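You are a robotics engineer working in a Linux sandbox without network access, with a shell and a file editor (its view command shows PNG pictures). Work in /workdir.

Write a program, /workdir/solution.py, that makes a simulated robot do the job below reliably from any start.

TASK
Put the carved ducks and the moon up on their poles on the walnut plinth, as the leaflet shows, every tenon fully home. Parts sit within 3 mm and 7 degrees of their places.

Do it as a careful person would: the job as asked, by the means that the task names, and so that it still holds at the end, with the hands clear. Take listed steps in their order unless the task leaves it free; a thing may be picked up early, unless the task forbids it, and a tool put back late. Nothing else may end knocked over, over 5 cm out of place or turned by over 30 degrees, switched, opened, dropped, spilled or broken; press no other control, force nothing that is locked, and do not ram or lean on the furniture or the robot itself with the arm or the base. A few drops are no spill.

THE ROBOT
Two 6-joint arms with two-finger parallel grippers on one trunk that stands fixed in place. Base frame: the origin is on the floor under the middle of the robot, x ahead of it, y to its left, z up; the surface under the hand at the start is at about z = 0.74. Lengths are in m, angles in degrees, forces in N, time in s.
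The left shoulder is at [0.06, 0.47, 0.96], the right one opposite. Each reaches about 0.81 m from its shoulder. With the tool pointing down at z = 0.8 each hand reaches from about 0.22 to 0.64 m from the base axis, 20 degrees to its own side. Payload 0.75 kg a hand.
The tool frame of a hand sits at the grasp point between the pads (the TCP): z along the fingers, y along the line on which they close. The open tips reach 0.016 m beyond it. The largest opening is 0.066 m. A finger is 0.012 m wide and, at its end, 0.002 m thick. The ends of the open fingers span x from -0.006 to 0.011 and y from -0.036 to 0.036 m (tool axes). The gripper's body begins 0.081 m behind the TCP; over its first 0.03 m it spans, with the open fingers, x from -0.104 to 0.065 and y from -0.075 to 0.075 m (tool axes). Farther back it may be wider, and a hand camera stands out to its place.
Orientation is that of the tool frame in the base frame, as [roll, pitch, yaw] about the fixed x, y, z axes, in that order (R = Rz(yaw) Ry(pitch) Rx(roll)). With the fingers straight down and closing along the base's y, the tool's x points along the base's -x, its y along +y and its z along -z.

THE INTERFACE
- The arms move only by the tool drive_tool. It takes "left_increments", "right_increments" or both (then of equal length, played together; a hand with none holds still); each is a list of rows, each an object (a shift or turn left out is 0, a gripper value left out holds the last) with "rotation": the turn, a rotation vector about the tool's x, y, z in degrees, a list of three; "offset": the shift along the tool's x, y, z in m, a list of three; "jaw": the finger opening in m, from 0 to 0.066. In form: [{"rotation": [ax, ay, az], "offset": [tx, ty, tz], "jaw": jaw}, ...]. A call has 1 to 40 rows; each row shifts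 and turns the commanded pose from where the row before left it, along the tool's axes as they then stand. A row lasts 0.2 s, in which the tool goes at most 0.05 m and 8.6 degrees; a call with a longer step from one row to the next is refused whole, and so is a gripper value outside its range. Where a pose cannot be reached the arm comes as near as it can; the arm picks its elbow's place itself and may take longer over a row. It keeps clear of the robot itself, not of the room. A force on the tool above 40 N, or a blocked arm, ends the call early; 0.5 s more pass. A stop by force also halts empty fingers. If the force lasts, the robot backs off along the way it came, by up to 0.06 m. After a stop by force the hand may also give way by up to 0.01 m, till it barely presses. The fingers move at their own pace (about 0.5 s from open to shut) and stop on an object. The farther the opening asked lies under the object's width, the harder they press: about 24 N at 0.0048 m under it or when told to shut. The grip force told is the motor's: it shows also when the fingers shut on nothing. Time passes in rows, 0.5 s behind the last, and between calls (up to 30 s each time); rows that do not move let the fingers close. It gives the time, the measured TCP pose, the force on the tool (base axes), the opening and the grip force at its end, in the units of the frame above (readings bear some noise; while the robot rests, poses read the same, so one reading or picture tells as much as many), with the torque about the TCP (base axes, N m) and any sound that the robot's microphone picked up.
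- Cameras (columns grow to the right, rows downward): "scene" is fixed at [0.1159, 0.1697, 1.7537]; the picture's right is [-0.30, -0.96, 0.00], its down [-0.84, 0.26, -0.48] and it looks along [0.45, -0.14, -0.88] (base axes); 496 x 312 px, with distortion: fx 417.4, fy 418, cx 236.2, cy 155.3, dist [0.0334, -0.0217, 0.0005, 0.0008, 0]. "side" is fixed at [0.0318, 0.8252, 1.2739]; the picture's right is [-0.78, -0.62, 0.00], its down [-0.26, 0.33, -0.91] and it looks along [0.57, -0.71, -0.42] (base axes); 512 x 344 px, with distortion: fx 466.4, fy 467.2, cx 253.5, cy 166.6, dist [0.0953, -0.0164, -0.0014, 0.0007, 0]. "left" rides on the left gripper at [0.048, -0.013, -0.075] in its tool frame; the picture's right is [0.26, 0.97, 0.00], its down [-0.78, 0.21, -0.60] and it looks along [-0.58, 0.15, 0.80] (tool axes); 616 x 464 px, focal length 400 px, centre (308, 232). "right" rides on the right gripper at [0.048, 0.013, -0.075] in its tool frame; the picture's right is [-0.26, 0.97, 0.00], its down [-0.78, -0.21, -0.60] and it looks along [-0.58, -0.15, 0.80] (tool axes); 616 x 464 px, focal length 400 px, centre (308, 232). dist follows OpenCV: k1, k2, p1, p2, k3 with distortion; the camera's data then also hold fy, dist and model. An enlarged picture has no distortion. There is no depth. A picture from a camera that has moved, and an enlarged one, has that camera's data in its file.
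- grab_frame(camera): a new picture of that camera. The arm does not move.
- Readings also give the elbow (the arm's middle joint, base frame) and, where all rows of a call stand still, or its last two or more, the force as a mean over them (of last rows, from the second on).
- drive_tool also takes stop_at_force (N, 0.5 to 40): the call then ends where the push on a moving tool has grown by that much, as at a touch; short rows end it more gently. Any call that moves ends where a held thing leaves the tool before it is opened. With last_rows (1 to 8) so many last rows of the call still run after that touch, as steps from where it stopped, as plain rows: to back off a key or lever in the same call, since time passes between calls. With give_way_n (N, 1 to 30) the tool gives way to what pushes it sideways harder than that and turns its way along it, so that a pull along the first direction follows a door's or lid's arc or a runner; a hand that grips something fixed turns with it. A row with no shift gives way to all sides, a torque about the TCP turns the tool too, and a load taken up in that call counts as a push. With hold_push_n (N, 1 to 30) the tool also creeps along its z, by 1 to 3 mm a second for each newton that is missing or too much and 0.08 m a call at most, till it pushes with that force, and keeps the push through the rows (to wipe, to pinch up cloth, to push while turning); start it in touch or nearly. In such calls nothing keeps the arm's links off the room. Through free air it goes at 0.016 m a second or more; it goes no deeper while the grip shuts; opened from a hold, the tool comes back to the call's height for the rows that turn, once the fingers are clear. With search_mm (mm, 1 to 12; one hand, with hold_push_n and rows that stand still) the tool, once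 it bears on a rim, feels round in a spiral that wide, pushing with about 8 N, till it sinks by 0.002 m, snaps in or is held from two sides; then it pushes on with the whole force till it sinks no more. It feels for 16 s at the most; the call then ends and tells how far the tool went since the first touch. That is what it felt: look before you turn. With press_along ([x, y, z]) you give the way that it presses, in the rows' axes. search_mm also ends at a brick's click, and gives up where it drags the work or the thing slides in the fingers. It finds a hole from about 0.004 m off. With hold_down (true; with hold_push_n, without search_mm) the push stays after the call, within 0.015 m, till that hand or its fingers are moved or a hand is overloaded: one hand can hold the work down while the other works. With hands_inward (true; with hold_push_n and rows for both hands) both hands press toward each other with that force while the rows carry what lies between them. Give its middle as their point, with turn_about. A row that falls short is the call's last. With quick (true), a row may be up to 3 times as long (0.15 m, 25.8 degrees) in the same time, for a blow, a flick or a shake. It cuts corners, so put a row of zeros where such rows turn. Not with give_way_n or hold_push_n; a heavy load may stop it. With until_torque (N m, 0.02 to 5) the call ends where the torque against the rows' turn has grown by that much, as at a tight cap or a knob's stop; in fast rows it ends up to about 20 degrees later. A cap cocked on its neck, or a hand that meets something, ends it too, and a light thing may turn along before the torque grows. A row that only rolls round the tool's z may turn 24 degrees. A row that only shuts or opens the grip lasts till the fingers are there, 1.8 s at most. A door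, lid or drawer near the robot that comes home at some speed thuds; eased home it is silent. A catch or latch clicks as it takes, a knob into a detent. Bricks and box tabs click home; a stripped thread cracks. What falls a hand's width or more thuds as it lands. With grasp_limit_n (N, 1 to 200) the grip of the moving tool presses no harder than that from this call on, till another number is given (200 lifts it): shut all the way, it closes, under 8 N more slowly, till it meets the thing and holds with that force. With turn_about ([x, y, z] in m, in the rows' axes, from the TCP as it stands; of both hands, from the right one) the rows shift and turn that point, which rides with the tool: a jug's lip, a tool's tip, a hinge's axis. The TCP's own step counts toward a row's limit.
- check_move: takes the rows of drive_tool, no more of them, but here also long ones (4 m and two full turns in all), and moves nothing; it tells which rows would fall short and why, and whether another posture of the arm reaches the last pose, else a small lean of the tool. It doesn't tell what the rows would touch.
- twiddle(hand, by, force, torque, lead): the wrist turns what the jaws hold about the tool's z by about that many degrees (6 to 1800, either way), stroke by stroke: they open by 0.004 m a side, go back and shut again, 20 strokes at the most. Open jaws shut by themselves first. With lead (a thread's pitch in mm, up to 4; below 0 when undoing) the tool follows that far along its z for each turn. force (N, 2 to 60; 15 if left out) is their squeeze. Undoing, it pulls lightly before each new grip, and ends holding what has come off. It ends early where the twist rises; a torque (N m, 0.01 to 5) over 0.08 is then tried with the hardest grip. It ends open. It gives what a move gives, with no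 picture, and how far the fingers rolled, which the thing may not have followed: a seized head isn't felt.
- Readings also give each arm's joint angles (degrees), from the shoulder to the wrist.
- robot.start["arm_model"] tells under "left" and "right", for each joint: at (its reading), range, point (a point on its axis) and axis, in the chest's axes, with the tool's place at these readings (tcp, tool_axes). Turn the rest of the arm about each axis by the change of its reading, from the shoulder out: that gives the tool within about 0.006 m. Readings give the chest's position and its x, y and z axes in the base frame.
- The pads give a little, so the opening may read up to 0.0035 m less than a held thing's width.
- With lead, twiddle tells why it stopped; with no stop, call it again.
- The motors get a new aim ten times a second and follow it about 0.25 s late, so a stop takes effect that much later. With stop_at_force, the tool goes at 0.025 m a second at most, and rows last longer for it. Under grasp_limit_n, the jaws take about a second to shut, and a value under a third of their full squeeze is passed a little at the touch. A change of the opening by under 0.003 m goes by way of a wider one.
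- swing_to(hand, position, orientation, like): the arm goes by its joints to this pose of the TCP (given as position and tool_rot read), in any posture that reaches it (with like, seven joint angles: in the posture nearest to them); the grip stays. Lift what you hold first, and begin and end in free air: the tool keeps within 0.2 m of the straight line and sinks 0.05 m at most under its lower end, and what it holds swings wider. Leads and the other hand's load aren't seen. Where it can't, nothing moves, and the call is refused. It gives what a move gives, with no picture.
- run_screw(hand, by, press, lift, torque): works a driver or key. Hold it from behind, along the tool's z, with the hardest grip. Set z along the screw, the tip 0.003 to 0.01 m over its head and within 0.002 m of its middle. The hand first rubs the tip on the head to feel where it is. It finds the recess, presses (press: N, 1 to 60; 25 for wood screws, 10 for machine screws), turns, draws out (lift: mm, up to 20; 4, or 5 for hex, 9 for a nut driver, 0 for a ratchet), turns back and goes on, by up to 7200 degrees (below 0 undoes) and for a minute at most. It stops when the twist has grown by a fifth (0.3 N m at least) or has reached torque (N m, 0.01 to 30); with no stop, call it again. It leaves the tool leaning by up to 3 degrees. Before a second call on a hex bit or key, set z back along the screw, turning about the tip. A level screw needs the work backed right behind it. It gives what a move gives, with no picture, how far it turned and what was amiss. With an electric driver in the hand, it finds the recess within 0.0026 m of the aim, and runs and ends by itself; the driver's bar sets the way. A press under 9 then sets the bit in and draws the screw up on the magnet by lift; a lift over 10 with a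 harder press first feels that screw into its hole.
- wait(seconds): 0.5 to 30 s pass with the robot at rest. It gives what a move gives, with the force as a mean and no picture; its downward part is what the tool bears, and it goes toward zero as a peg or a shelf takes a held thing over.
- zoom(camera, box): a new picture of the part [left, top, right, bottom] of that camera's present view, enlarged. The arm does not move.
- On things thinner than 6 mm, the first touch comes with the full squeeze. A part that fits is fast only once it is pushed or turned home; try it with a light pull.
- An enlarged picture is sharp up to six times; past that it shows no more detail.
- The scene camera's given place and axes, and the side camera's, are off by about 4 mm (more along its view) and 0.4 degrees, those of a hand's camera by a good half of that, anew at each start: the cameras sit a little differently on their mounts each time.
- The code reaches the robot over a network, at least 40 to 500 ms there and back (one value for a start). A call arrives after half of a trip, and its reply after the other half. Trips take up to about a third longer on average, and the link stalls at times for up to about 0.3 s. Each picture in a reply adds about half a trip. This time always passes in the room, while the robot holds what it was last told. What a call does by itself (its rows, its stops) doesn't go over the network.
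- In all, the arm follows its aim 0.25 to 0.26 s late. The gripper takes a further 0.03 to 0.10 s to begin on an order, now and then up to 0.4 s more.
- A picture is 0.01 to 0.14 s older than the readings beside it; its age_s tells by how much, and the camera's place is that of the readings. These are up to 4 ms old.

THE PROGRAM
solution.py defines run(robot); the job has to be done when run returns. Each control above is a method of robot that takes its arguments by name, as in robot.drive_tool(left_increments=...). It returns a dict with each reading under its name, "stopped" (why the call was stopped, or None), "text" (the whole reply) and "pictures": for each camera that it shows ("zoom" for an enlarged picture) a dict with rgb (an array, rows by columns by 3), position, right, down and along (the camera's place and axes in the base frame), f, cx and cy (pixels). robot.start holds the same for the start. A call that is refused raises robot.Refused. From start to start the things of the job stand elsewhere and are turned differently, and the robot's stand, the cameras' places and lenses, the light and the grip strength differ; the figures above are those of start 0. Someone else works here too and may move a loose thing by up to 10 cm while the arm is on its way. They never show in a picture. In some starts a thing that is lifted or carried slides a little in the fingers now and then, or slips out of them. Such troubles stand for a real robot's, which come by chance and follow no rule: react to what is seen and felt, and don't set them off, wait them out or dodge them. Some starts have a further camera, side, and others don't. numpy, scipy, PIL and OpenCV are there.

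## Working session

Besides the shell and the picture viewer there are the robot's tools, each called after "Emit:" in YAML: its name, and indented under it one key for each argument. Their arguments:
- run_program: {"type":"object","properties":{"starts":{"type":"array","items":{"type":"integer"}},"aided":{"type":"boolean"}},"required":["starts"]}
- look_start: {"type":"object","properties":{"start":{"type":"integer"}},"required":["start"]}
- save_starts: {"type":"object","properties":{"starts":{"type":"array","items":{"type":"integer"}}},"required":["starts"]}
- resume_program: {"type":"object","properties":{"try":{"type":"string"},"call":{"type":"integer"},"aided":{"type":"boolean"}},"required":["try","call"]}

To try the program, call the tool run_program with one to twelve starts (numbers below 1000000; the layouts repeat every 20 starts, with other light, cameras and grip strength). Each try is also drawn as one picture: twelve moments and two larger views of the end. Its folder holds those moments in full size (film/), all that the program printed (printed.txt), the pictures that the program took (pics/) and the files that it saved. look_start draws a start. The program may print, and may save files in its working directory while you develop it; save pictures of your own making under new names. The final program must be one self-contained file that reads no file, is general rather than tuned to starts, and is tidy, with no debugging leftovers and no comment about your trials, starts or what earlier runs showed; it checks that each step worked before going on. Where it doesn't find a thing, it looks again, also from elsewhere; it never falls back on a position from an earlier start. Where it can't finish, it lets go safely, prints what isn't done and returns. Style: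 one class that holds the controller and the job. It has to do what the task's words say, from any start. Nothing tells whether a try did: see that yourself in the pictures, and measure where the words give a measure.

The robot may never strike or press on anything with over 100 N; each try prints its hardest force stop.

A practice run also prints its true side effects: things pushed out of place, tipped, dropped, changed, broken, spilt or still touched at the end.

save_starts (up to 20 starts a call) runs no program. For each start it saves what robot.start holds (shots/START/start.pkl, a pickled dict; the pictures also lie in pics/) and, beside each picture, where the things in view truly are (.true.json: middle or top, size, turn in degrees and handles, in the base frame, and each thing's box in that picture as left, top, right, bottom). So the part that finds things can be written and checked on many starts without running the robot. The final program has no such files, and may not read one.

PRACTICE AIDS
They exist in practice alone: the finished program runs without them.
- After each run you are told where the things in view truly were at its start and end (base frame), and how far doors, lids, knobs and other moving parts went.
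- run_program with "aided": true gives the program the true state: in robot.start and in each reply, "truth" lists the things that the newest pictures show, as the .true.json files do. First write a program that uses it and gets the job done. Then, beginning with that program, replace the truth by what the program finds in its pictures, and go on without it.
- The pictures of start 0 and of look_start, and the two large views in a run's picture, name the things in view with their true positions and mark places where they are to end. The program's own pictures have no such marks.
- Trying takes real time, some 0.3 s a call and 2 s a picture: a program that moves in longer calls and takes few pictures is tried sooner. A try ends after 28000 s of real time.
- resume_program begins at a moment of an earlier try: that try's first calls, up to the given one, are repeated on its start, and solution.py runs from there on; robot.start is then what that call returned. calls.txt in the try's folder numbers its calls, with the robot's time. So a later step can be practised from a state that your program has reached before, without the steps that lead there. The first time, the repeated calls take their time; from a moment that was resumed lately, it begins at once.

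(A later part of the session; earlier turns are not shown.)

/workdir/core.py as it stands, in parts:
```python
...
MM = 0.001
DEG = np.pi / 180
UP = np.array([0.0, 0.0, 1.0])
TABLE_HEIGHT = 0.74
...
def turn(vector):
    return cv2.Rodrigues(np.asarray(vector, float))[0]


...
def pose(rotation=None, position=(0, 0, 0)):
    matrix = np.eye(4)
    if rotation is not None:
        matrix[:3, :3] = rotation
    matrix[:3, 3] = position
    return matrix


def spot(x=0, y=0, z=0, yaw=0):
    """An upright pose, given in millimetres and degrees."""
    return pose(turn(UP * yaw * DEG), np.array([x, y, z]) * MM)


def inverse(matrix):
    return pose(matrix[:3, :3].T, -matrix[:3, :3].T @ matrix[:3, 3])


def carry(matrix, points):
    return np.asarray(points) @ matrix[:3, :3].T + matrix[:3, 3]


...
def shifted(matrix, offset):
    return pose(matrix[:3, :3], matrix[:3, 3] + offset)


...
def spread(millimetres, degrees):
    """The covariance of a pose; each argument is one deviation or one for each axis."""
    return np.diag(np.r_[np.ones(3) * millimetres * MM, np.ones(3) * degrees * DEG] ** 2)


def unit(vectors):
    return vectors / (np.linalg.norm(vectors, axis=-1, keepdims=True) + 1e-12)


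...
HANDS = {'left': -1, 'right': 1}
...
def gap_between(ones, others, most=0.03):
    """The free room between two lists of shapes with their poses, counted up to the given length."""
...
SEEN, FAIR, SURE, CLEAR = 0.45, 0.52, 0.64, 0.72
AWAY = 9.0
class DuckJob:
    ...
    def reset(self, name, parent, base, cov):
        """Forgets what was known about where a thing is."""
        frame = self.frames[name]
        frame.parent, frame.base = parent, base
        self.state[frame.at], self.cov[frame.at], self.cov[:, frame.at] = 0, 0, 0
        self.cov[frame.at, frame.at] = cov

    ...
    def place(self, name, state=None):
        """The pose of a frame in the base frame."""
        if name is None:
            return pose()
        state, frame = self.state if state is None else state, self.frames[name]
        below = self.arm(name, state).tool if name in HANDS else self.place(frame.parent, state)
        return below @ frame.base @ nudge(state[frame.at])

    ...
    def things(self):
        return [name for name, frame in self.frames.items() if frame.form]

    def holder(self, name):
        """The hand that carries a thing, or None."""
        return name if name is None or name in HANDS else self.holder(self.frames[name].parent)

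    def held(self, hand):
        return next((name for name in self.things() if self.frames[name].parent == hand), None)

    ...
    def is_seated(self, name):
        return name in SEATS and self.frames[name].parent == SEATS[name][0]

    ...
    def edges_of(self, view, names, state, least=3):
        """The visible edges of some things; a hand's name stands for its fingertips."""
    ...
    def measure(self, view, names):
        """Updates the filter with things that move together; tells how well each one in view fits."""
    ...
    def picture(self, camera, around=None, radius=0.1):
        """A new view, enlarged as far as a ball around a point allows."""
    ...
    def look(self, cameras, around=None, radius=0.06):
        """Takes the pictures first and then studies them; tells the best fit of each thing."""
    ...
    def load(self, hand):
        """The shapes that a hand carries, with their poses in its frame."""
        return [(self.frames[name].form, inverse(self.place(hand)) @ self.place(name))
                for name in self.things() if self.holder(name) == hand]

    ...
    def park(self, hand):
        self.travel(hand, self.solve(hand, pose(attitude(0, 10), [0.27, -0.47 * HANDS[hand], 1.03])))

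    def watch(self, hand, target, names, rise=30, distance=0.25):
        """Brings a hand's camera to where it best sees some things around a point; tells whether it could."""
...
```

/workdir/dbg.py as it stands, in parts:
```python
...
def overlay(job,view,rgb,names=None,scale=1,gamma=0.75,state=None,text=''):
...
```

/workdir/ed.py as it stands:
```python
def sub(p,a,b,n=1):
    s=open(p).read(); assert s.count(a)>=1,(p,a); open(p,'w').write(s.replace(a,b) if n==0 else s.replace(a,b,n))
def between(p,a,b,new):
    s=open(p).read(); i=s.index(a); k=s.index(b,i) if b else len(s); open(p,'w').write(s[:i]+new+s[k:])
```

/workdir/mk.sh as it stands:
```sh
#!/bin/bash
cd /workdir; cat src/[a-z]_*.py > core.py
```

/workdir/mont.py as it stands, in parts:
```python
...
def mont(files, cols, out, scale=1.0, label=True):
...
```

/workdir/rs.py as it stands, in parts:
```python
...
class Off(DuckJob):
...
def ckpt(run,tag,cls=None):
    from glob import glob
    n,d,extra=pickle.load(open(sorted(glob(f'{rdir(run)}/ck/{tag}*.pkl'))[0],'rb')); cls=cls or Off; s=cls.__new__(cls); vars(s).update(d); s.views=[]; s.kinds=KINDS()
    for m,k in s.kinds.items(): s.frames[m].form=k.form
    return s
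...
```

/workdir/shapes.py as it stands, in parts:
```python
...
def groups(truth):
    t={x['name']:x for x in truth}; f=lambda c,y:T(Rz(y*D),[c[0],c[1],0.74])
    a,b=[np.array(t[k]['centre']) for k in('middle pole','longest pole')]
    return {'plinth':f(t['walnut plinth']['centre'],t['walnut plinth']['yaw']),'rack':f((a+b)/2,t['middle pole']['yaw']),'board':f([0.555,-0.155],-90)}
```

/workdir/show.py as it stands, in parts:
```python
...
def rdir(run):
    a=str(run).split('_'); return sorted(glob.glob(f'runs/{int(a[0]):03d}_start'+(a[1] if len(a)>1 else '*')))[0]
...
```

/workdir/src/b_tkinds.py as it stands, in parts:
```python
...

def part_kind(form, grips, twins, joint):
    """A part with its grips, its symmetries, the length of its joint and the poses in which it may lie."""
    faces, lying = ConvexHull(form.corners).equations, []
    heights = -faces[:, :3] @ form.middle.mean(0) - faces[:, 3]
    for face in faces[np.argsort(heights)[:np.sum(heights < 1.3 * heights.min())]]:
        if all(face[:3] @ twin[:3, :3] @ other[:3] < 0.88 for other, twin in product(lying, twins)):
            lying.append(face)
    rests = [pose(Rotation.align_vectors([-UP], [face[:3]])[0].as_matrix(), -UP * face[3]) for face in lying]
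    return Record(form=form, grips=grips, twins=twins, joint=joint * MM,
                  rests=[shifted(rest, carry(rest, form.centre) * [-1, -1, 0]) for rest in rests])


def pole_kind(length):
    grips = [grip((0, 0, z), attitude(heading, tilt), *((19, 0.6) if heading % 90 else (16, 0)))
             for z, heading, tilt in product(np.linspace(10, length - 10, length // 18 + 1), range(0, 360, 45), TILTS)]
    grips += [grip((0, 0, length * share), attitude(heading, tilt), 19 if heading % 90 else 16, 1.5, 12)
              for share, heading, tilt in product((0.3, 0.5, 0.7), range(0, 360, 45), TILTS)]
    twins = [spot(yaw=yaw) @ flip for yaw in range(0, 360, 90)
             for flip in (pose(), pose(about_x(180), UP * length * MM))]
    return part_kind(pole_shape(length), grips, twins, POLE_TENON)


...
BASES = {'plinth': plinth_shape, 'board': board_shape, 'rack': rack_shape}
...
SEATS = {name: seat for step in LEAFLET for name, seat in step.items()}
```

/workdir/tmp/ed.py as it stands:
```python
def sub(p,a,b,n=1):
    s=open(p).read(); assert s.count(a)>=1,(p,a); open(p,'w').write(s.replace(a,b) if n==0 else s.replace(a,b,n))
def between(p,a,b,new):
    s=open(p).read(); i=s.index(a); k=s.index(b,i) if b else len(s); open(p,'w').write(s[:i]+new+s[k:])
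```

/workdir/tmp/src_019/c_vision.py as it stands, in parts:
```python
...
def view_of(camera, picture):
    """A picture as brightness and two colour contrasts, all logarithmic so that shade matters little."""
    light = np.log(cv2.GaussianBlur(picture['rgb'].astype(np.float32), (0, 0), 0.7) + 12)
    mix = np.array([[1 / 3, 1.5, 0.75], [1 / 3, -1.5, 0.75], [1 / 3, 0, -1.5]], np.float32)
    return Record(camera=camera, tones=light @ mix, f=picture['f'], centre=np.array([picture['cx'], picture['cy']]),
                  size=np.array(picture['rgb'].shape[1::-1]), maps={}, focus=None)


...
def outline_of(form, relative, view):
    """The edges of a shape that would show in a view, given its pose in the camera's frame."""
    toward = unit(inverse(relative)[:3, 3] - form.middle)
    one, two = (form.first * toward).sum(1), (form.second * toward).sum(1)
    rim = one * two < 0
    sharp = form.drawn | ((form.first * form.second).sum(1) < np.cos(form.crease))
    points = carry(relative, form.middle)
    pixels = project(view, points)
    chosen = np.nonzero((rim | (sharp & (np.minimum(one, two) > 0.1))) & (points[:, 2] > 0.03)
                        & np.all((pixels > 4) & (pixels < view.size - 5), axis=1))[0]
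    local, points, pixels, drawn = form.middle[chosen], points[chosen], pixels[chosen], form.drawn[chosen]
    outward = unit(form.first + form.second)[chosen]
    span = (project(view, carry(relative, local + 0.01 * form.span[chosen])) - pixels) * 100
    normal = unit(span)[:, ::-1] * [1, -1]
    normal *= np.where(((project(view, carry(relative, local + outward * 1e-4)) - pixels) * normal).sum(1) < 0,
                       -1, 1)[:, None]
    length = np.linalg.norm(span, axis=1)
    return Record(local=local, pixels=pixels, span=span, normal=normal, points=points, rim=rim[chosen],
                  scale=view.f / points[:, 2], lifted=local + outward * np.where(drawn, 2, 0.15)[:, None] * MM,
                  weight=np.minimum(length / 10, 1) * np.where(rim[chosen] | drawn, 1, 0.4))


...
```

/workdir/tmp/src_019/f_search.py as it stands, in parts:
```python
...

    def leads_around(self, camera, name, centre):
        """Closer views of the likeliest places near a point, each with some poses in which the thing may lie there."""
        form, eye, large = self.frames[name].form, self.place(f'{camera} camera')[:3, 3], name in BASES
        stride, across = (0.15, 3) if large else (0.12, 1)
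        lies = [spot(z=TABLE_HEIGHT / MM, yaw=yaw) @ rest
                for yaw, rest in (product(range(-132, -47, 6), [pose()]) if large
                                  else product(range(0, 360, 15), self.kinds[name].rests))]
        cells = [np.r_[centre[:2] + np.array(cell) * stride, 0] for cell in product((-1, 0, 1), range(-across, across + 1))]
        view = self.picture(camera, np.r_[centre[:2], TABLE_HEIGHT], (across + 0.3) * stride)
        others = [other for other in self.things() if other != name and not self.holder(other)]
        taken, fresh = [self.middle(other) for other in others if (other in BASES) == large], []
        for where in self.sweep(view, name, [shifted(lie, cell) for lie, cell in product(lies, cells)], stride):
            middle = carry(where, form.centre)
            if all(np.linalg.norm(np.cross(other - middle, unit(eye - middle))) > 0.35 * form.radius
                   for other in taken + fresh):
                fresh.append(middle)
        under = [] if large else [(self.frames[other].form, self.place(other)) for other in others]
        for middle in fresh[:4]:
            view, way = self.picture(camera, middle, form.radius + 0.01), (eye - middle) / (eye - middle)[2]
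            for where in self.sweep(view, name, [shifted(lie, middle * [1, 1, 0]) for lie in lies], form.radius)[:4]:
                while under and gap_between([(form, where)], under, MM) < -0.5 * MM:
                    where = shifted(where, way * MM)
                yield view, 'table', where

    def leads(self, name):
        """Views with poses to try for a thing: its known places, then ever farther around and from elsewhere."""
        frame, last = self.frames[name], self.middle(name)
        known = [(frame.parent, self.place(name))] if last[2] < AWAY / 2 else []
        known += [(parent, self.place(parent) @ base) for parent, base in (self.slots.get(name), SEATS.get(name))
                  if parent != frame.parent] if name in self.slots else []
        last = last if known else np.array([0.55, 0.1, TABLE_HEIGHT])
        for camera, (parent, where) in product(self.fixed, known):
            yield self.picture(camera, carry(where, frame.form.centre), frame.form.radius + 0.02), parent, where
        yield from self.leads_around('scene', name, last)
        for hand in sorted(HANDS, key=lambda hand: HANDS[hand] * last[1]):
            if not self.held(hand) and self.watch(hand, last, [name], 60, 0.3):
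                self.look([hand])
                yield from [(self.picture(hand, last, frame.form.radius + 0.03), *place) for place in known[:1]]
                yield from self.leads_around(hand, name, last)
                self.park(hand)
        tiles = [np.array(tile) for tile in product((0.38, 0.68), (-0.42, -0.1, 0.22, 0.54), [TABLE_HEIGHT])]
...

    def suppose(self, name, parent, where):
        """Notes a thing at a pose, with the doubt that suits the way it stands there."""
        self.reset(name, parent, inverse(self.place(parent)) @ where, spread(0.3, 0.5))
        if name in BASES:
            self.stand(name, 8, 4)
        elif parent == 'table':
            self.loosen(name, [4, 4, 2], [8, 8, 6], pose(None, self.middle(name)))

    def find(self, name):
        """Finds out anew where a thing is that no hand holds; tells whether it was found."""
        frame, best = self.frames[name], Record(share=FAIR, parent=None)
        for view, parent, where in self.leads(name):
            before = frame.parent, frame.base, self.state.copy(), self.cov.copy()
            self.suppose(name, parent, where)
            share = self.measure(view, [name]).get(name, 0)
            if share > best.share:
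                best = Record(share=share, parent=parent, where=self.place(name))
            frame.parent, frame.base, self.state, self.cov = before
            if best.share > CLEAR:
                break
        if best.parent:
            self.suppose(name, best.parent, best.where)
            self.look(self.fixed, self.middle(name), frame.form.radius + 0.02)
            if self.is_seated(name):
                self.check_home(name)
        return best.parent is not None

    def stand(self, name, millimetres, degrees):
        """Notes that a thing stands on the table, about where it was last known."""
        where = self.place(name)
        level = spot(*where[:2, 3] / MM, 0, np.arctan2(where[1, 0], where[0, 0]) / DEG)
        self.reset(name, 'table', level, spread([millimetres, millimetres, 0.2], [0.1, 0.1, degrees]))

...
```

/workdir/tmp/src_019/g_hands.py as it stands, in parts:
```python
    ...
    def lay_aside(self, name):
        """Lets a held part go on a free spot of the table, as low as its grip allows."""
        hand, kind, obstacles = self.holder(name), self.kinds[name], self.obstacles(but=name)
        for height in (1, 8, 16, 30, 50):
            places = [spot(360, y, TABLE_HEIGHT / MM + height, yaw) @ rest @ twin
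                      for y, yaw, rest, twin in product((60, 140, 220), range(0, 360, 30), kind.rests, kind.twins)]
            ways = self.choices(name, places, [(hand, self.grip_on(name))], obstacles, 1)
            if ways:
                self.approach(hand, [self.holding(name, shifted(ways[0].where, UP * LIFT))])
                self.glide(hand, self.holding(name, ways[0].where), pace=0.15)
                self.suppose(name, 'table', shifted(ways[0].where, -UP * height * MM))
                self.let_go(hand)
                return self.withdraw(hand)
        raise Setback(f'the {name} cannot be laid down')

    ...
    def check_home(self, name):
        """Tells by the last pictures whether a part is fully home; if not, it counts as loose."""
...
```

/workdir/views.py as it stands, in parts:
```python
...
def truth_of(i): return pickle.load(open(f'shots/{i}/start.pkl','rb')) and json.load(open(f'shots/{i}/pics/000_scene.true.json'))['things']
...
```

```bash
cd /workdir && python3 - <<'E'
from ed import *
# visible portion of the outline
sub('src/c_vision.py',"""    chosen = np.nonzero((rim | (sharp & (np.minimum(one, two) > 0.1))) & (points[:, 2] > 0.03)
                        & np.all((pixels > 4) & (pixels < view.size - 5), axis=1))[0]
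""","""    facing = rim | (sharp & (np.minimum(one, two) > 0.1))
    chosen = np.nonzero(facing & (points[:, 2] > 0.03) & np.all((pixels > 4) & (pixels < view.size - 5), axis=1))[0]
""")
sub('src/c_vision.py',"""                  weight=np.minimum(length / 10, 1) * np.where(rim[chosen] | drawn, 1, 0.4))""",
"""                  weight=np.minimum(length / 10, 1) * np.where(rim[chosen] | drawn, 1, 0.4),
                  portion=np.ones(len(chosen)) / max(facing.sum(), 1))""")
between('src/f_search.py',"    def leads_around","    def suppose",'''    def leads_around(self, camera, name, centre):
        """Closer views of the likeliest places near a point, each with some poses in which the thing may lie there."""
        form, eye, large = self.frames[name].form, self.place(f'{camera} camera')[:3, 3], name in BASES
        stride, across = (0.15, 3) if large else (0.12, 1)
        lies = ([spot(z=TABLE_HEIGHT / MM, yaw=yaw) for yaw in range(-132, -47, 6)] if large else
                [lying(form, turn(UP * yaw * DEG) @ rest) for yaw in range(0, 360, 15) for rest in self.kinds[name].rests])
        leaning = [] if large else [lying(form, tumble) for tumble in Rotation.random(900, self.chance).as_matrix()]
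        cells = [np.r_[centre[:2] + np.array(cell) * stride, 0] for cell in product((-1, 0, 1), range(-across, across + 1))]
        view = self.picture(camera, np.r_[centre[:2], TABLE_HEIGHT], (across + 0.3) * stride)
        others = [other for other in self.things() if other != name and not self.holder(other)]
        taken = [(self.middle(other), self.frames[other].form.radius * (1.2 if large else 0.3))
                 for other in others if (other in BASES) == large]
        fresh = []
        for where in self.sweep(view, name, [shifted(lie, cell) for lie, cell in product(lies, cells)], stride):
            middle = carry(where, form.centre)
            if all(np.linalg.norm(np.cross(other - middle, unit(eye - middle))) > size for other, size in taken):
                fresh.append(middle)
                taken.append((middle, 0.4 * form.radius))
        under = [] if large else [(self.frames[other].form, self.place(other)) for other in others]

        def raised(where, way):
            while under and gap_between([(form, where)], under, MM) < -0.5 * MM:
                where = shifted(where, way / way[2] * MM)
            return where

        for middle in fresh[:4]:
            view = self.picture(camera, middle, form.radius + 0.02)
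            ranked = [self.sweep(view, name, [shifted(lie, middle * [1, 1, 0]) for lie in some], form.radius)[:4]
                      for some in (lies, leaning)]
            yield view, 'table', [raised(where, eye - middle) for where in sum(ranked, [])]

    def leads(self, name):
        """Views with poses to try for a thing: its known places, then ever farther around, then from elsewhere."""
        frame, last = self.frames[name], self.middle(name)
        known = [(frame.parent, self.place(name))] if last[2] < AWAY / 2 else []
        known += [(parent, self.place(parent) @ base) for parent, base in (self.slots.get(name), SEATS.get(name))
                  if parent != frame.parent] if name in self.slots else []
        last = last if known else np.array([0.55, 0.1, TABLE_HEIGHT])
        for camera, (parent, where) in product(self.fixed, known):
            yield self.picture(camera, carry(where, frame.form.centre), frame.form.radius + 0.02), parent, [where]
        tiles = [np.array(tile) for tile in product((0.38, 0.68), (-0.42, -0.1, 0.22, 0.54), [TABLE_HEIGHT])]
        for centre in [last] + sorted(tiles, key=lambda tile: np.linalg.norm(tile - last)) * (name in SEATS):
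            yield from self.leads_around('scene', name, centre)
        for hand in sorted(HANDS, key=lambda hand: HANDS[hand] * last[1]):
            if not self.held(hand) and self.watch(hand, last, [name], 60, 0.3):
                self.look([hand])
                for parent, where in known[:1]:
                    yield self.picture(hand, last, frame.form.radius + 0.03), parent, [where]
                yield from self.leads_around(hand, name, last)
                self.park(hand)

''')
between('src/f_search.py',"    def find","    def stand",'''    def try_out(self, view, name, parent, where):
        """How well a thing fits a view near a pose; the filter stays as it was."""
        frame = self.frames[name]
        before = frame.parent, frame.base, self.state.copy(), self.cov.copy()
        self.suppose(name, parent, where)
        share = self.measure(view, [name]).get(name, 0)
        shown = list(self.edges_of(view, [name], self.state).values())
        found = Record(parent=parent, where=self.place(name),
                       merit=sum(share * min(2 * edges.portion.sum(), 1) for edges in shown),
                       score=sum((share - FAIR) * edges.weight.sum() for edges in shown))
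        frame.parent, frame.base, self.state, self.cov = before
        return found

    def find(self, name):
        """Finds out anew where a thing is that no hand holds; tells whether it was found."""
        best, was_seated = Record(merit=FAIR, parent=None), self.is_seated(name)
        for view, parent, places in self.leads(name):
            tries = [self.try_out(view, name, parent, where) for where in places]
            best = max([best, *sorted(tries, key=lambda found: found.score)[-1:]], key=lambda found: found.merit)
            if best.merit > (CLEAR if best.parent == 'table' and name in SEATS else SURE):
                break
        if best.parent:
            self.suppose(name, best.parent, best.where)
            self.look(self.fixed, self.middle(name), self.frames[name].form.radius + 0.02)
            if self.is_seated(name) and not was_seated:
                self.check_home(name)
        return best.parent is not None

''')
between('src/b_tkinds.py',"def part_kind","def pole_kind",'''def lying(form, rotation):
    """The pose in which a shape, turned so, touches the table under the base frame's origin."""
    middle, lowest = rotation @ form.centre, (form.corners @ rotation[2]).min()
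    return pose(rotation, [-middle[0], -middle[1], TABLE_HEIGHT - lowest])


def part_kind(form, grips, twins, joint):
    """A part with its grips, its symmetries, the length of its joint and the turns in which it may lie."""
    faces, downs = ConvexHull(form.corners).equations, []
    heights = -faces[:, :3] @ form.middle.mean(0) - faces[:, 3]
    for face in faces[np.argsort(heights)[:np.sum(heights < 1.3 * heights.min())], :3]:
        if all(face @ twin[:3, :3] @ down < 0.88 for down, twin in product(downs, twins)):
            downs.append(face)
    return Record(form=form, grips=grips, twins=twins, joint=joint * MM,
                  rests=[Rotation.align_vectors([-UP], [down])[0].as_matrix() for down in downs])


''')
sub('src/g_hands.py',"""            places = [spot(360, y, TABLE_HEIGHT / MM + height, yaw) @ rest @ twin
""","""            places = [spot(360, y, height, yaw) @ lying(kind.form, rest) @ twin
""")
E
./mk.sh; cat > t16.py <<'E'
from rs import *
import glob,json,shapes as SH
from views import truth_of
def rawview(run,i,cam='scene'):
    f=sorted(glob.glob(f'{rdir(run)}/pics/*zoom*.png'),key=lambda f:int(f.split('/')[-1].split('_')[0]))[i]; d=json.load(open(f[:-3]+'json')); d['rgb']=cv2.imread(f)[...,::-1].copy(); v=view_of(cam,d); v.pic=d; return v
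if __name__=='__main__':
  for run in [f'16_{i}' for i in range(8)]+[f'19_{i}' for i in (8,10,11,13,15,17,18,19)]:
    st=int(run[3:]); G=SH.groups(truth_of(st)); j=Off(Record(start=pickle.load(open(f'shots/{st}/start.pkl','rb')))); v=rawview(run,2); out=[]
    for n in BASES:
        mids=[]
        j.picture=lambda cam,around,r: (mids.append(around),v)[1]
        sw=j.sweep; calls=[0]
        def sweep(*a): 
            calls[0]+=1; return sw(*a) if calls[0]==1 else []
        j.sweep=sweep; t=time.time()
        list(j.leads_around('scene',n,np.array([.55,.1,.74]))); del j.sweep
        out.append((n,[int(np.linalg.norm((m-carry(G[n],j.frames[n].form.centre))[:2])*1000) for m in mids[1:]])); j.reset(n,'table',inverse(j.place('table'))@G[n],spread(0,0))
    print(run,out,f'{time.time()-t:.1f}')
E
python3 t16.py
```

```text
16_0 [('plinth', [11, 283, 334, 228]), ('board', [14, 336, 757, 811]), ('rack', [360, 10, 276, 210])] 0.9
16_1 [('plinth', [1, 363, 218, 254]), ('board', [4, 130, 643, 492]), ('rack', [8, 214, 97, 324])] 0.7
16_2 [('plinth', [0, 236, 346, 254]), ('board', [3, 127, 662, 210]), ('rack', [4, 270, 51, 51])] 0.7
16_3 [('plinth', [7, 250, 157, 217]), ('board', [8, 243, 545, 796]), ('rack', [9, 386, 289, 199])] 0.7
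16_4 [('plinth', [1, 230, 230, 334]), ('board', [4, 325, 652, 591]), ('rack', [2, 462, 288, 371])] 0.7
16_5 [('plinth', [5, 343, 347, 241]), ('board', [2, 586, 249, 220]), ('rack', [45, 102, 152, 258])] 0.9
16_6 [('plinth', [4, 229, 201, 274]), ('board', [5, 542, 341, 90]), ('rack', [412, 1, 212, 786])] 0.7
16_7 [('plinth', [4, 223, 233, 339]), ('board', [5, 321, 789, 246]), ('rack', [6, 450, 261, 354])] 0.7
19_8 [('plinth', [2, 363, 226, 237]), ('board', [2, 607, 339, 446]), ('rack', [8, 500, 301, 392])] 0.8
19_10 [('plinth', [5, 243, 235, 129]), ('board', [6, 769, 180, 259]), ('rack', [6, 299, 361, 477])] 1.1
19_11 [('plinth', [4, 347, 246, 141]), ('board', [3, 321, 339, 573]), ('rack', [16, 345, 260, 186])] 0.7
19_13 [('plinth', [5, 190, 218, 336]), ('board', [6, 86, 337, 206]), ('rack', [2, 390, 215, 811])] 1.0
19_15 [('plinth', [2, 203, 335, 234]), ('board', [9, 486, 702, 564]), ('rack', [3, 48, 238, 154])] 1.0
19_17 [('plinth', [7, 338, 256, 227]), ('board', [9, 572, 710, 567]), ('rack', [4, 413, 147, 265])] 0.7
19_18 [('plinth', [10, 362, 241, 297]), ('board', [7, 605, 812, 581]), ('rack', [109, 49, 151, 381])] 1.1
19_19 [('plinth', [6, 227, 355, 179]), ('board', [5, 332, 796, 532]), ('rack', [2, 828, 411, 240])] 1.8
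```

```bash
cd /workdir && python3 - <<'E'
from ed import *
sub('src/f_search.py',"def leads_around(self, camera, name, centre):","def leads_around(self, camera, name, centre, across=1):")
sub('src/f_search.py',"        stride, across = (0.15, 3) if large else (0.12, 1)\n","        stride = 0.15 if large else 0.12\n")
sub('src/f_search.py',"""        for centre in [last] + sorted(tiles, key=lambda tile: np.linalg.norm(tile - last)) * (name in SEATS):
            yield from self.leads_around('scene', name, centre)
""","""        yield from self.leads_around('scene', name, last, 1 if known else 3)
        for tile in sorted(tiles, key=lambda tile: np.linalg.norm(tile - last)):
            yield from self.leads_around('scene', name, tile)
""")
E
./mk.sh; cat > t17.py <<'E'
from rs import *
from mont import mont
ims=[]
for run,k in (('19_15',484),('19_18',311)):
  for seed in range(3):
    j=ckpt(run,'i_black_head_2'); n='black head'; v=view(run,k); j.picture=lambda *a:v; j.chance=np.random.default_rng(seed); t=time.time()
    view_,parent,places=next(j.leads_around('scene',n,j.middle(n)+[.02,.01,0]))
    t1=time.time()-t; R=[j.try_out(v,n,parent,w) for w in places]
    print(run,f'{t1:.1f} {time.time()-t:.1f}',[(round(r.merit,2),round(r.score,1)) for r in R])
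    b=max(R,key=lambda r:r.score); j.suppose(n,'table',b.where); print(j.middle(n)*1000); ims.append(overlay(j,v,v.pic['rgb'],[n]))
mont(ims,3,'tmp/a.png',1)
E
python3 t17.py
```

```text
19_15 3.6 6.5 [(np.float64(0.59), np.float64(2.4)), (np.float64(0.54), np.float64(0.6)), (np.float64(0.54), np.float64(0.6)), (np.float64(0.49), np.float64(-1.0)), (np.float64(0.71), np.float64(5.1)), (np.float64(0.86), np.float64(10.2)), (np.float64(0.79), np.float64(7.9)), (np.float64(0.62), np.float64(3.3))]
[ 546.97 -236.73  774.21]
19_15 3.5 6.6 [(np.float64(0.57), np.float64(1.8)), (np.float64(0.51), np.float64(-0.3)), (np.float64(0.54), np.float64(0.6)), (np.float64(0.47), np.float64(-1.7)), (np.float64(0.88), np.float64(10.4)), (np.float64(0.68), np.float64(4.9)), (np.float64(0.64), np.float64(4.0)), (np.float64(0.82), np.float64(8.9))]
[ 549.22 -243.3   762.91]
19_15 3.7 6.7 [(np.float64(0.57), np.float64(1.8)), (np.float64(0.52), np.float64(0.1)), (np.float64(0.55), np.float64(0.9)), (np.float64(0.48), np.float64(-1.6)), (np.float64(0.69), np.float64(4.7)), (np.float64(0.65), np.float64(4.0)), (np.float64(0.67), np.float64(4.5)), (np.float64(0.66), np.float64(3.5))]
[ 550.84 -228.43  776.42]
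19_18 2.1 4.4 [(np.float64(0.83), np.float64(13.4)), (np.float64(0.84), np.float64(12.6)), (np.float64(0.86), np.float64(14.8)), (np.float64(0.45), np.float64(-2.7)), (np.float64(0.86), np.float64(15.1)), (np.float64(0.87), np.float64(15.1)), (np.float64(0.68), np.float64(6.4)), (np.float64(0.79), np.float64(11.4))]
[ 578.66 -256.01  758.23]
19_18 2.8 7.2 [(np.float64(0.85), np.float64(14.5)), (np.float64(0.79), np.float64(10.1)), (np.float64(0.86), np.float64(14.8)), (np.float64(0.46), np.float64(-2.6)), (np.float64(0.8), np.float64(11.8)), (np.float64(0.8), np.float64(12.5)), (np.float64(0.86), np.float64(15.0)), (np.float64(0.81), np.float64(12.1))]
[ 580.78 -258.72  753.4 ]
19_18 2.3 4.5 [(np.float64(0.83), np.float64(13.4)), (np.float64(0.74), np.float64(7.9)), (np.float64(0.86), np.float64(14.3)), (np.float64(0.46), np.float64(-2.5)), (np.float64(0.86), np.float64(14.7)), (np.float64(0.8), np.float64(12.3)), (np.float64(0.81), np.float64(12.4)), (np.float64(0.8), np.float64(12.1))]
[ 580.21 -258.17  754.43]
```

View /workdir/tmp/a.png

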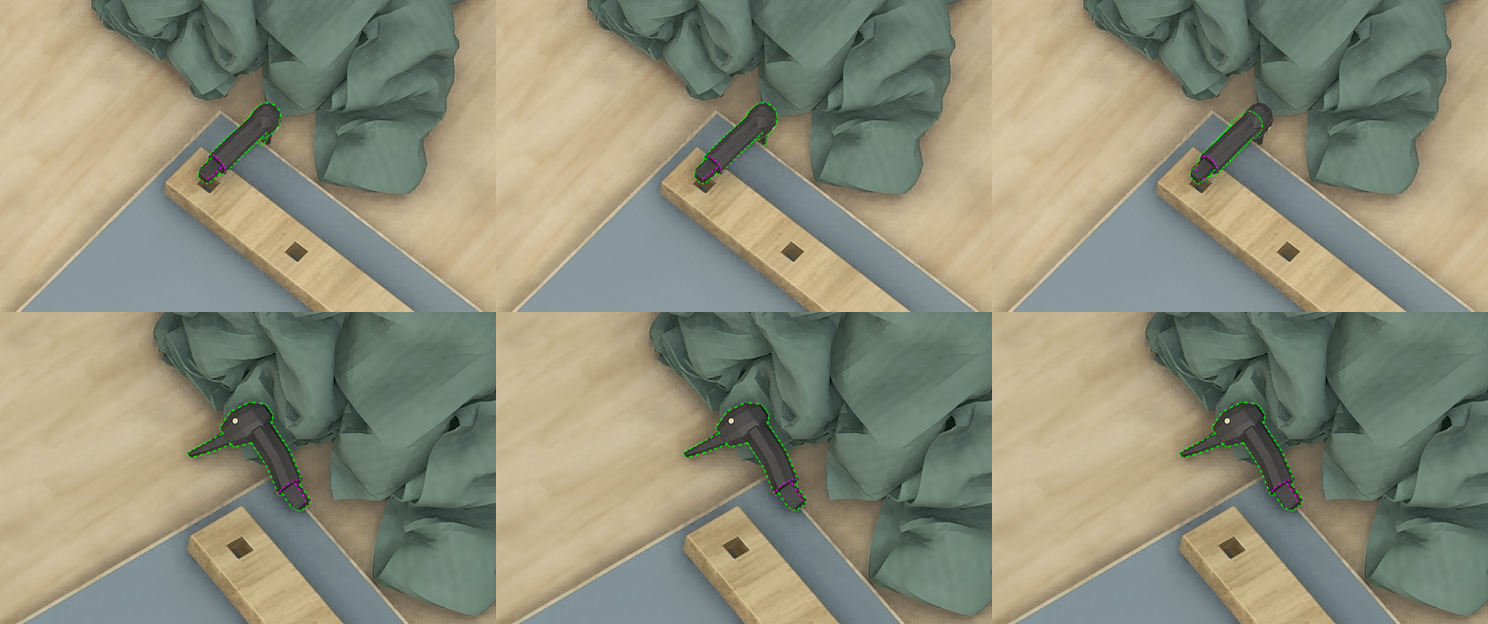

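```bash
cd /workdir && ls && wc -l src/*.py && cat mk.sh && cat ed.py
```

```text
__pycache__
b2.py
bundle.py
core.py
dbg.py
dev.py
dry.py
ed.py
eng.py
fing.py
fing2.py
grip.py
grip6.py
jerr.py
kin.py
lab.py
mk.sh
mont.py
ov.py
params.json
pics
plan1.py
plot.py
rect.py
rs.py
runs
sand.py
shapes.py
shots
show.py
solution.py
src
start0
t1.py
t10.py
t11.py
t12.py
t13.py
t14.py
t15.py
t16.py
t17.py
t2.py
t3.py
t4.py
t5.py
t6.py
t7.py
t8.py
t9.py
tmp
views.py
  151 src/a_geometry.py
  192 src/b_shapes.py
  110 src/b_tkinds.py
   99 src/c_vision.py
  299 src/d_filter.py
  150 src/e_motion.py
  108 src/e_plan.py
  129 src/e_route.py
  175 src/f_search.py
  193 src/g_hands.py
   82 src/h_job.py
 1688 total
#!/bin/bash
cd /workdir; cat src/[a-z]_*.py > core.py
def sub(p,a,b,n=1):
    s=open(p).read(); assert s.count(a)>=1,(p,a); open(p,'w').write(s.replace(a,b) if n==0 else s.replace(a,b,n))
def between(p,a,b,new):
    s=open(p).read(); i=s.index(a); k=s.index(b,i) if b else len(s); open(p,'w').write(s[:i]+new+s[k:])
```

```bash
cd /workdir && cat src/h_job.py
```

```text
    # ------------------------------------------------------------ the job

    def withdraw(self, hand):
        """Brings a hand clear of everything and parks it."""
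        name = self.held(hand)
        with suppress(Setback):
            if name in BASES:
                self.stand(name, 3, 3)
                self.let_go(hand)
            elif name and gap_between([(self.frames[name].form, self.place(name))], self.obstacles(hand)) < 0.005:
                self.glide(hand, shifted(self.place(hand), UP * LIFT))
        for way in (self.place(hand)[:3, 2] * -BACK_OFF, UP * 0.06, UP * 0.06):
            with suppress(Setback):
                return self.park(hand)
            with suppress(Setback):
                self.glide(hand, shifted(self.place(hand), way))

    def recover(self, name, afresh):
        """After a setback, frees the hands and finds out anew where a thing is, and all that it needs."""
        for hand in sorted(HANDS, key=lambda hand: self.held(hand) is not None):
            self.withdraw(hand)
        hand = self.holder(name)
        if hand and (afresh or self.missing([name], [hand])):
            self.lay_aside(name)
        needed = [name] if name in SEATS else []
        while needed and needed[0] in SEATS:
            needed.insert(0, SEATS[needed[0]][0])
        for other in [*BASES, *needed[1:]]:
            if not self.holder(other) and not self.find(other):
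                print(f'The {other} was not found.')

    def persist(self, step, name, tries=7):
        """Does a step; after a setback it recovers and tries again, a little differently each time."""
        for tried in range(tries):
            self.whim = min(tried, 3) * 0.5
            try:
                if tried and step != self.survey:
                    self.recover(name, tried % 3 == 0)
                return step(*[name] * (name in SEATS))
            except (Setback, self.robot.Refused, np.linalg.LinAlgError) as setback:
                print(f'Setback: {setback}.')
        raise Setback(f'all tries with the {name} failed')

    def undone(self):
        return [name for name in SEATS if not self.is_seated(name) or self.base_of(name) != 'plinth']

    def review(self):
        """Looks the finished work over from the front."""
        middle = carry(self.place('plinth'), UP * 0.11)
        self.park('right')
        self.watch('left', middle, list(SEATS), 25, 0.35)
        doubtful = self.missing(list(SEATS), ['left', *self.fixed], middle, 0.17)
        self.park('left')
        for name in doubtful:
            if not self.find(name):
                print(f'The {name} could not be seen on its seat.')

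    def return_board(self):
        self.slide_board(self.place('board')[:3, 3] - 0.9 * self.board_drawn)

    def work(self):
        try:
            self.persist(self.survey, 'plinth', 3)
            for _ in range(3):
                for name in self.undone():
                    self.persist(self.install, name)
                self.persist(self.return_board, 'board', 2)
                self.persist(self.review, 'plinth', 2)
                if not self.undone():
                    break
        except Setback as setback:
            print(f'Stopping: {setback}.')
        for hand in HANDS:
            self.withdraw(hand)
            if self.held(hand):
                with suppress(Setback):
                    self.lay_aside(self.held(hand))
        print(f'Not done: {", ".join(self.undone())}.' if self.undone() else 'All parts are home.')


def run(robot):
    DuckJob(robot).work()
```

```bash
cd /workdir && cat src/g_hands.py
```

```text
    # ------------------------------------------------------------ taking and placing

    def approach(self, hand, tools, jaw=None):
        """Travels to the first of some poses that is within reach and free; an idle other arm makes room."""
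        load = self.load(hand)
        reachable = [joints for joints in (self.solve(hand, tool) for tool in tools)
                     if joints is not None and ease_of(joints) > -2]
        if not reachable:
            raise Setback('a place is out of reach')
        rooms = [gap_between(limbs + [(form, limbs[0][1] @ where) for form, where in load], self.obstacles(), 0.02)
                 for limbs in (self.limbs(hand, joints, jaw) for joints in reachable)]
        goal, other = reachable[int(np.argmax(rooms))], OTHER[hand]
        if not self.load(other) and gap_between(self.limbs(hand, goal), self.limbs(other, self.angles[other]),
                                                0.08) < 0.08:
            self.park(other)
        self.travel(hand, goal, jaw)

    def grasp(self, name, hand, hold):
        """Shuts a hand on a thing that stands, lies or is held by the other hand."""
        def goal(back=0.0):
            return backed(self.place(name) @ hold.pose, back)

        giver = self.holder(name)
        cameras = [hand, giver] if giver else [hand]
        waits = ((0.06, 0), (0.05, 0.03), (0.09, 0), (0.03, 0.07), (0.08, 0.05), (0.05, 0.11), (BACK_OFF, 0))
        self.approach(hand, [shifted(goal(back), UP * up) for back, up in waits], min(hold.width + SPARE, OPEN))
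        self.see([name], cameras)
        self.travel(hand, *self.trace(hand, [goal(BACK_OFF)]), pace=0.3)
        self.see([name], cameras)
        self.settle(hand, goal(0.025), goal()[:3, 2], 2 * MM)
        self.glide(hand, goal(0.004), pace=0.2)
        self.settle(hand, goal(), goal()[:3, 2], 0.8 * MM)
        self.relax(hand)
        self.set_jaws(hand, 0)
        if abs(self.opening(hand) + MM - hold.width) > 5 * MM:
            self.let_go(hand, hold.width)
            raise Setback(f'the fingers missed the {name}')
        self.attach(name, hand)

    def take(self, name, hand, hold):
        """Lifts a part, or takes it over from the other hand."""
        giver, under = self.holder(name), self.frames[name].parent
        self.grasp(name, hand, hold)
        if giver:
            self.let_go(giver)
        else:
            start = self.place(hand)
            self.glide(hand, shifted(start, UP * 0.012), 0.004)
            self.glide(hand, shifted(start, UP * LIFT))
            self.jostle(under)
        self.loosen(name, 1.5, 5)
        self.see([name], [hand, giver] if giver else [hand])
        if giver:
            self.park(giver)

    def slide_board(self, target):
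        """Draws or pushes the duck board by its rail toward a point, as far as the way is free."""
        form, fellows = self.frames['board'].form, [(self.frames[name].form, self.place(name)) for name in ('plinth', 'rack')]
        for _ in range(4):
            where = self.place('board')
            shift = (target - where[:3, 3]) * [1, 1, 0]
            while np.linalg.norm(shift) > 0.02 and gap_between([(form, shifted(where, shift))], fellows) < 0.002:
                shift *= 0.8
            if np.linalg.norm(shift) <= 0.02:
                return
            ways = self.choices('board', [where], product(HANDS, self.kinds['board'].grips), self.obstacles(but='board'))
            for way in ways:
                tool = shifted(where, shift) @ way.hold.pose
                way.cost += self.strain(way.hand, tool, way.joints)
                if way.cost < np.inf:
                    way.cost += self.crowding(way.hand, tool, way.hold.width, [(self.trunk, pose())])
            if not cheapest(ways):
                return
            way = cheapest(ways)[0]
            self.grasp('board', way.hand, way.hold)
            where = self.place('board')
            self.glide(way.hand, shifted(self.place(way.hand), shift), pace=0.15)
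            self.stand('board', 3, 3)
            self.board_drawn += (self.place('board') - where)[:3, 3]
            self.let_go(way.hand)
            self.see(['board'], [way.hand, 'scene'], self.middle('board'), 0.16)

    def let_go(self, hand, width=0):
        self.relax(hand)
        self.set_jaws(hand, min(max(width, self.opening(hand)) + SPARE, OPEN))
        self.glide(hand, backed(self.place(hand)))

    def holding(self, name, where):
        """The hand's pose that brings its part to a pose."""
        return where @ inverse(self.place(name)) @ self.place(self.holder(name))

    def lay_aside(self, name):
        """Lets a held part go on a free spot of the table, as low as its grip allows."""
        hand, kind, obstacles = self.holder(name), self.kinds[name], self.obstacles(but=name)
        for height in (1, 8, 16, 30, 50):
            places = [spot(360, y, height, yaw) @ lying(kind.form, rest) @ twin
                      for y, yaw, rest, twin in product((60, 140, 220), range(0, 360, 30), kind.rests, kind.twins)]
            ways = self.choices(name, places, [(hand, self.grip_on(name))], obstacles, 1)
            if ways:
                self.approach(hand, [self.holding(name, shifted(ways[0].where, UP * LIFT))])
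                self.glide(hand, self.holding(name, ways[0].where), pace=0.15)
                self.suppose(name, 'table', shifted(ways[0].where, -UP * height * MM))
                self.let_go(hand)
                return self.withdraw(hand)
        raise Setback(f'the {name} cannot be laid down')

    def jostle(self, name):
        """Notes that a thing may have been pushed, and with it all that it stands on."""
        if self.is_seated(name):
            self.loosen(name, [0.1, 0.1, 0], [0.4, 0.4, 0.7])
            self.jostle(self.frames[name].parent)
        elif name != 'table':
            self.loosen(self.base_of(name), [0.8, 0.8, 0], [0, 0, 0.4])

    def check_home(self, name):
        """Tells by the last pictures whether a part is fully home; if not, it counts as loose."""
        (support, seat), cov = SEATS[name], spread([0.15, 0.15, 1.2], [0.5, 0.5, 1])
        bases = [seat @ spot(z=height) for height in range(0, 15, 2)]
        self.reset(name, support, max(bases, key=lambda base: self.weigh(name, support, base, cov)), cov)
        share = max(self.measure(view, [name]).get(name, 0) for view in self.views)
        if share < FAIR or (inverse(self.place(support) @ seat) @ self.place(name))[2, 3] > 0.9 * MM:
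            self.attach(name, 'table')
            return False
        self.reset(name, support, seat, spread([0.15, 0.15, 0.1], [0.4, 0.4, 1]))
        self.study_all()
        return True

    def mount(self, name, twin):
        """Lines a held part up over its seat, lowers it home and lets it go."""
        hand, (support, seat) = self.holder(name), SEATS[name]
        joint, other = self.kinds[name].joint, OTHER[hand]

        def over(height, short=0.0):
            """A tenon that bears on the rim skids away from the shoulder, so it is aimed a little short."""
            where = self.place(support) @ seat @ pose(None, UP * height) @ twin
            return shifted(self.holding(name, where), unit((shoulder_of(hand) - where[:3, 3]) * [1, 1, 0]) * short)

        def miss():
            return (inverse(self.place(support) @ seat) @ self.place(name) @ inverse(twin))[:3, 3]

        def check(*more):
            self.see([name, support], [other, hand, *more], carry(self.place(support) @ seat, UP * 0.012), 0.05)

        def sinks(aim, below, steps):
            for _ in range(steps):
                self.glide(hand, aim(), 0.003, pace=0.1)
                if miss()[2] < below:
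                    return True
            return False

        self.approach(hand, [over(LIFT + up) for up in (0.01, 0.02, 0)])
        self.watch(other, carry(self.place(support) @ seat, UP * 0.015), [support, name], 25)
        self.see([name, support], [other, hand])
        for _ in range(5):
            self.glide(hand, over(joint + 0.009))
            self.settle(hand, over(joint + 0.0055), -UP, 2 * MM)
            check(*self.fixed)
            self.settle(hand, over(joint + 0.0035, MM), -UP, MM)
            entered = sinks(lambda: over(min(miss()[2], joint) - 0.003, 0.3 * MM), joint - 0.004, 6)
            self.jostle(support)
            if entered:
                sinks(lambda: over(-MM), 1.5 * MM, 3)
                check()
                if miss()[2] < joint / 2 and np.linalg.norm(miss()[:2]) < 2.5 * MM:
                    break
            self.glide(hand, shifted(self.place(hand), UP * (joint + 0.009 - miss()[2])))
            check()
        else:
            raise Setback(f'the {name} did not go into its seat')
        self.reset(name, support, seat, spread([0.15, 0.15, 1.2], [0.5, 0.5, 1]))
        self.jostle(support)
        self.let_go(hand)
        self.look([other, hand, *self.fixed], self.middle(name), self.frames[name].form.radius + 0.02)
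        if not self.check_home(name):
            raise Setback(f'the {name} is not fully home')

    def install(self, name):
        """Brings a part from wherever it is to its seat."""
        if self.base_of(name) == 'board':
            self.slide_board(np.r_[BOARD_AT_HAND, self.place('board')[1:3, 3]])
        for _ in range(8):
            if self.is_seated(name):
                return
            way = self.route(name)
            if not self.holder(name):
                self.take(name, way.start.hand, way.start.hold)
            elif way.taker:
                self.approach(way.start.hand, [self.holding(name, way.where)])
                self.take(name, way.taker.hand, way.taker.hold)
            else:
                self.mount(name, inverse(self.place(SEATS[name][0]) @ SEATS[name][1]) @ way.where)
        raise Setback(f'the {name} never came to a grip that suits its seat')
```

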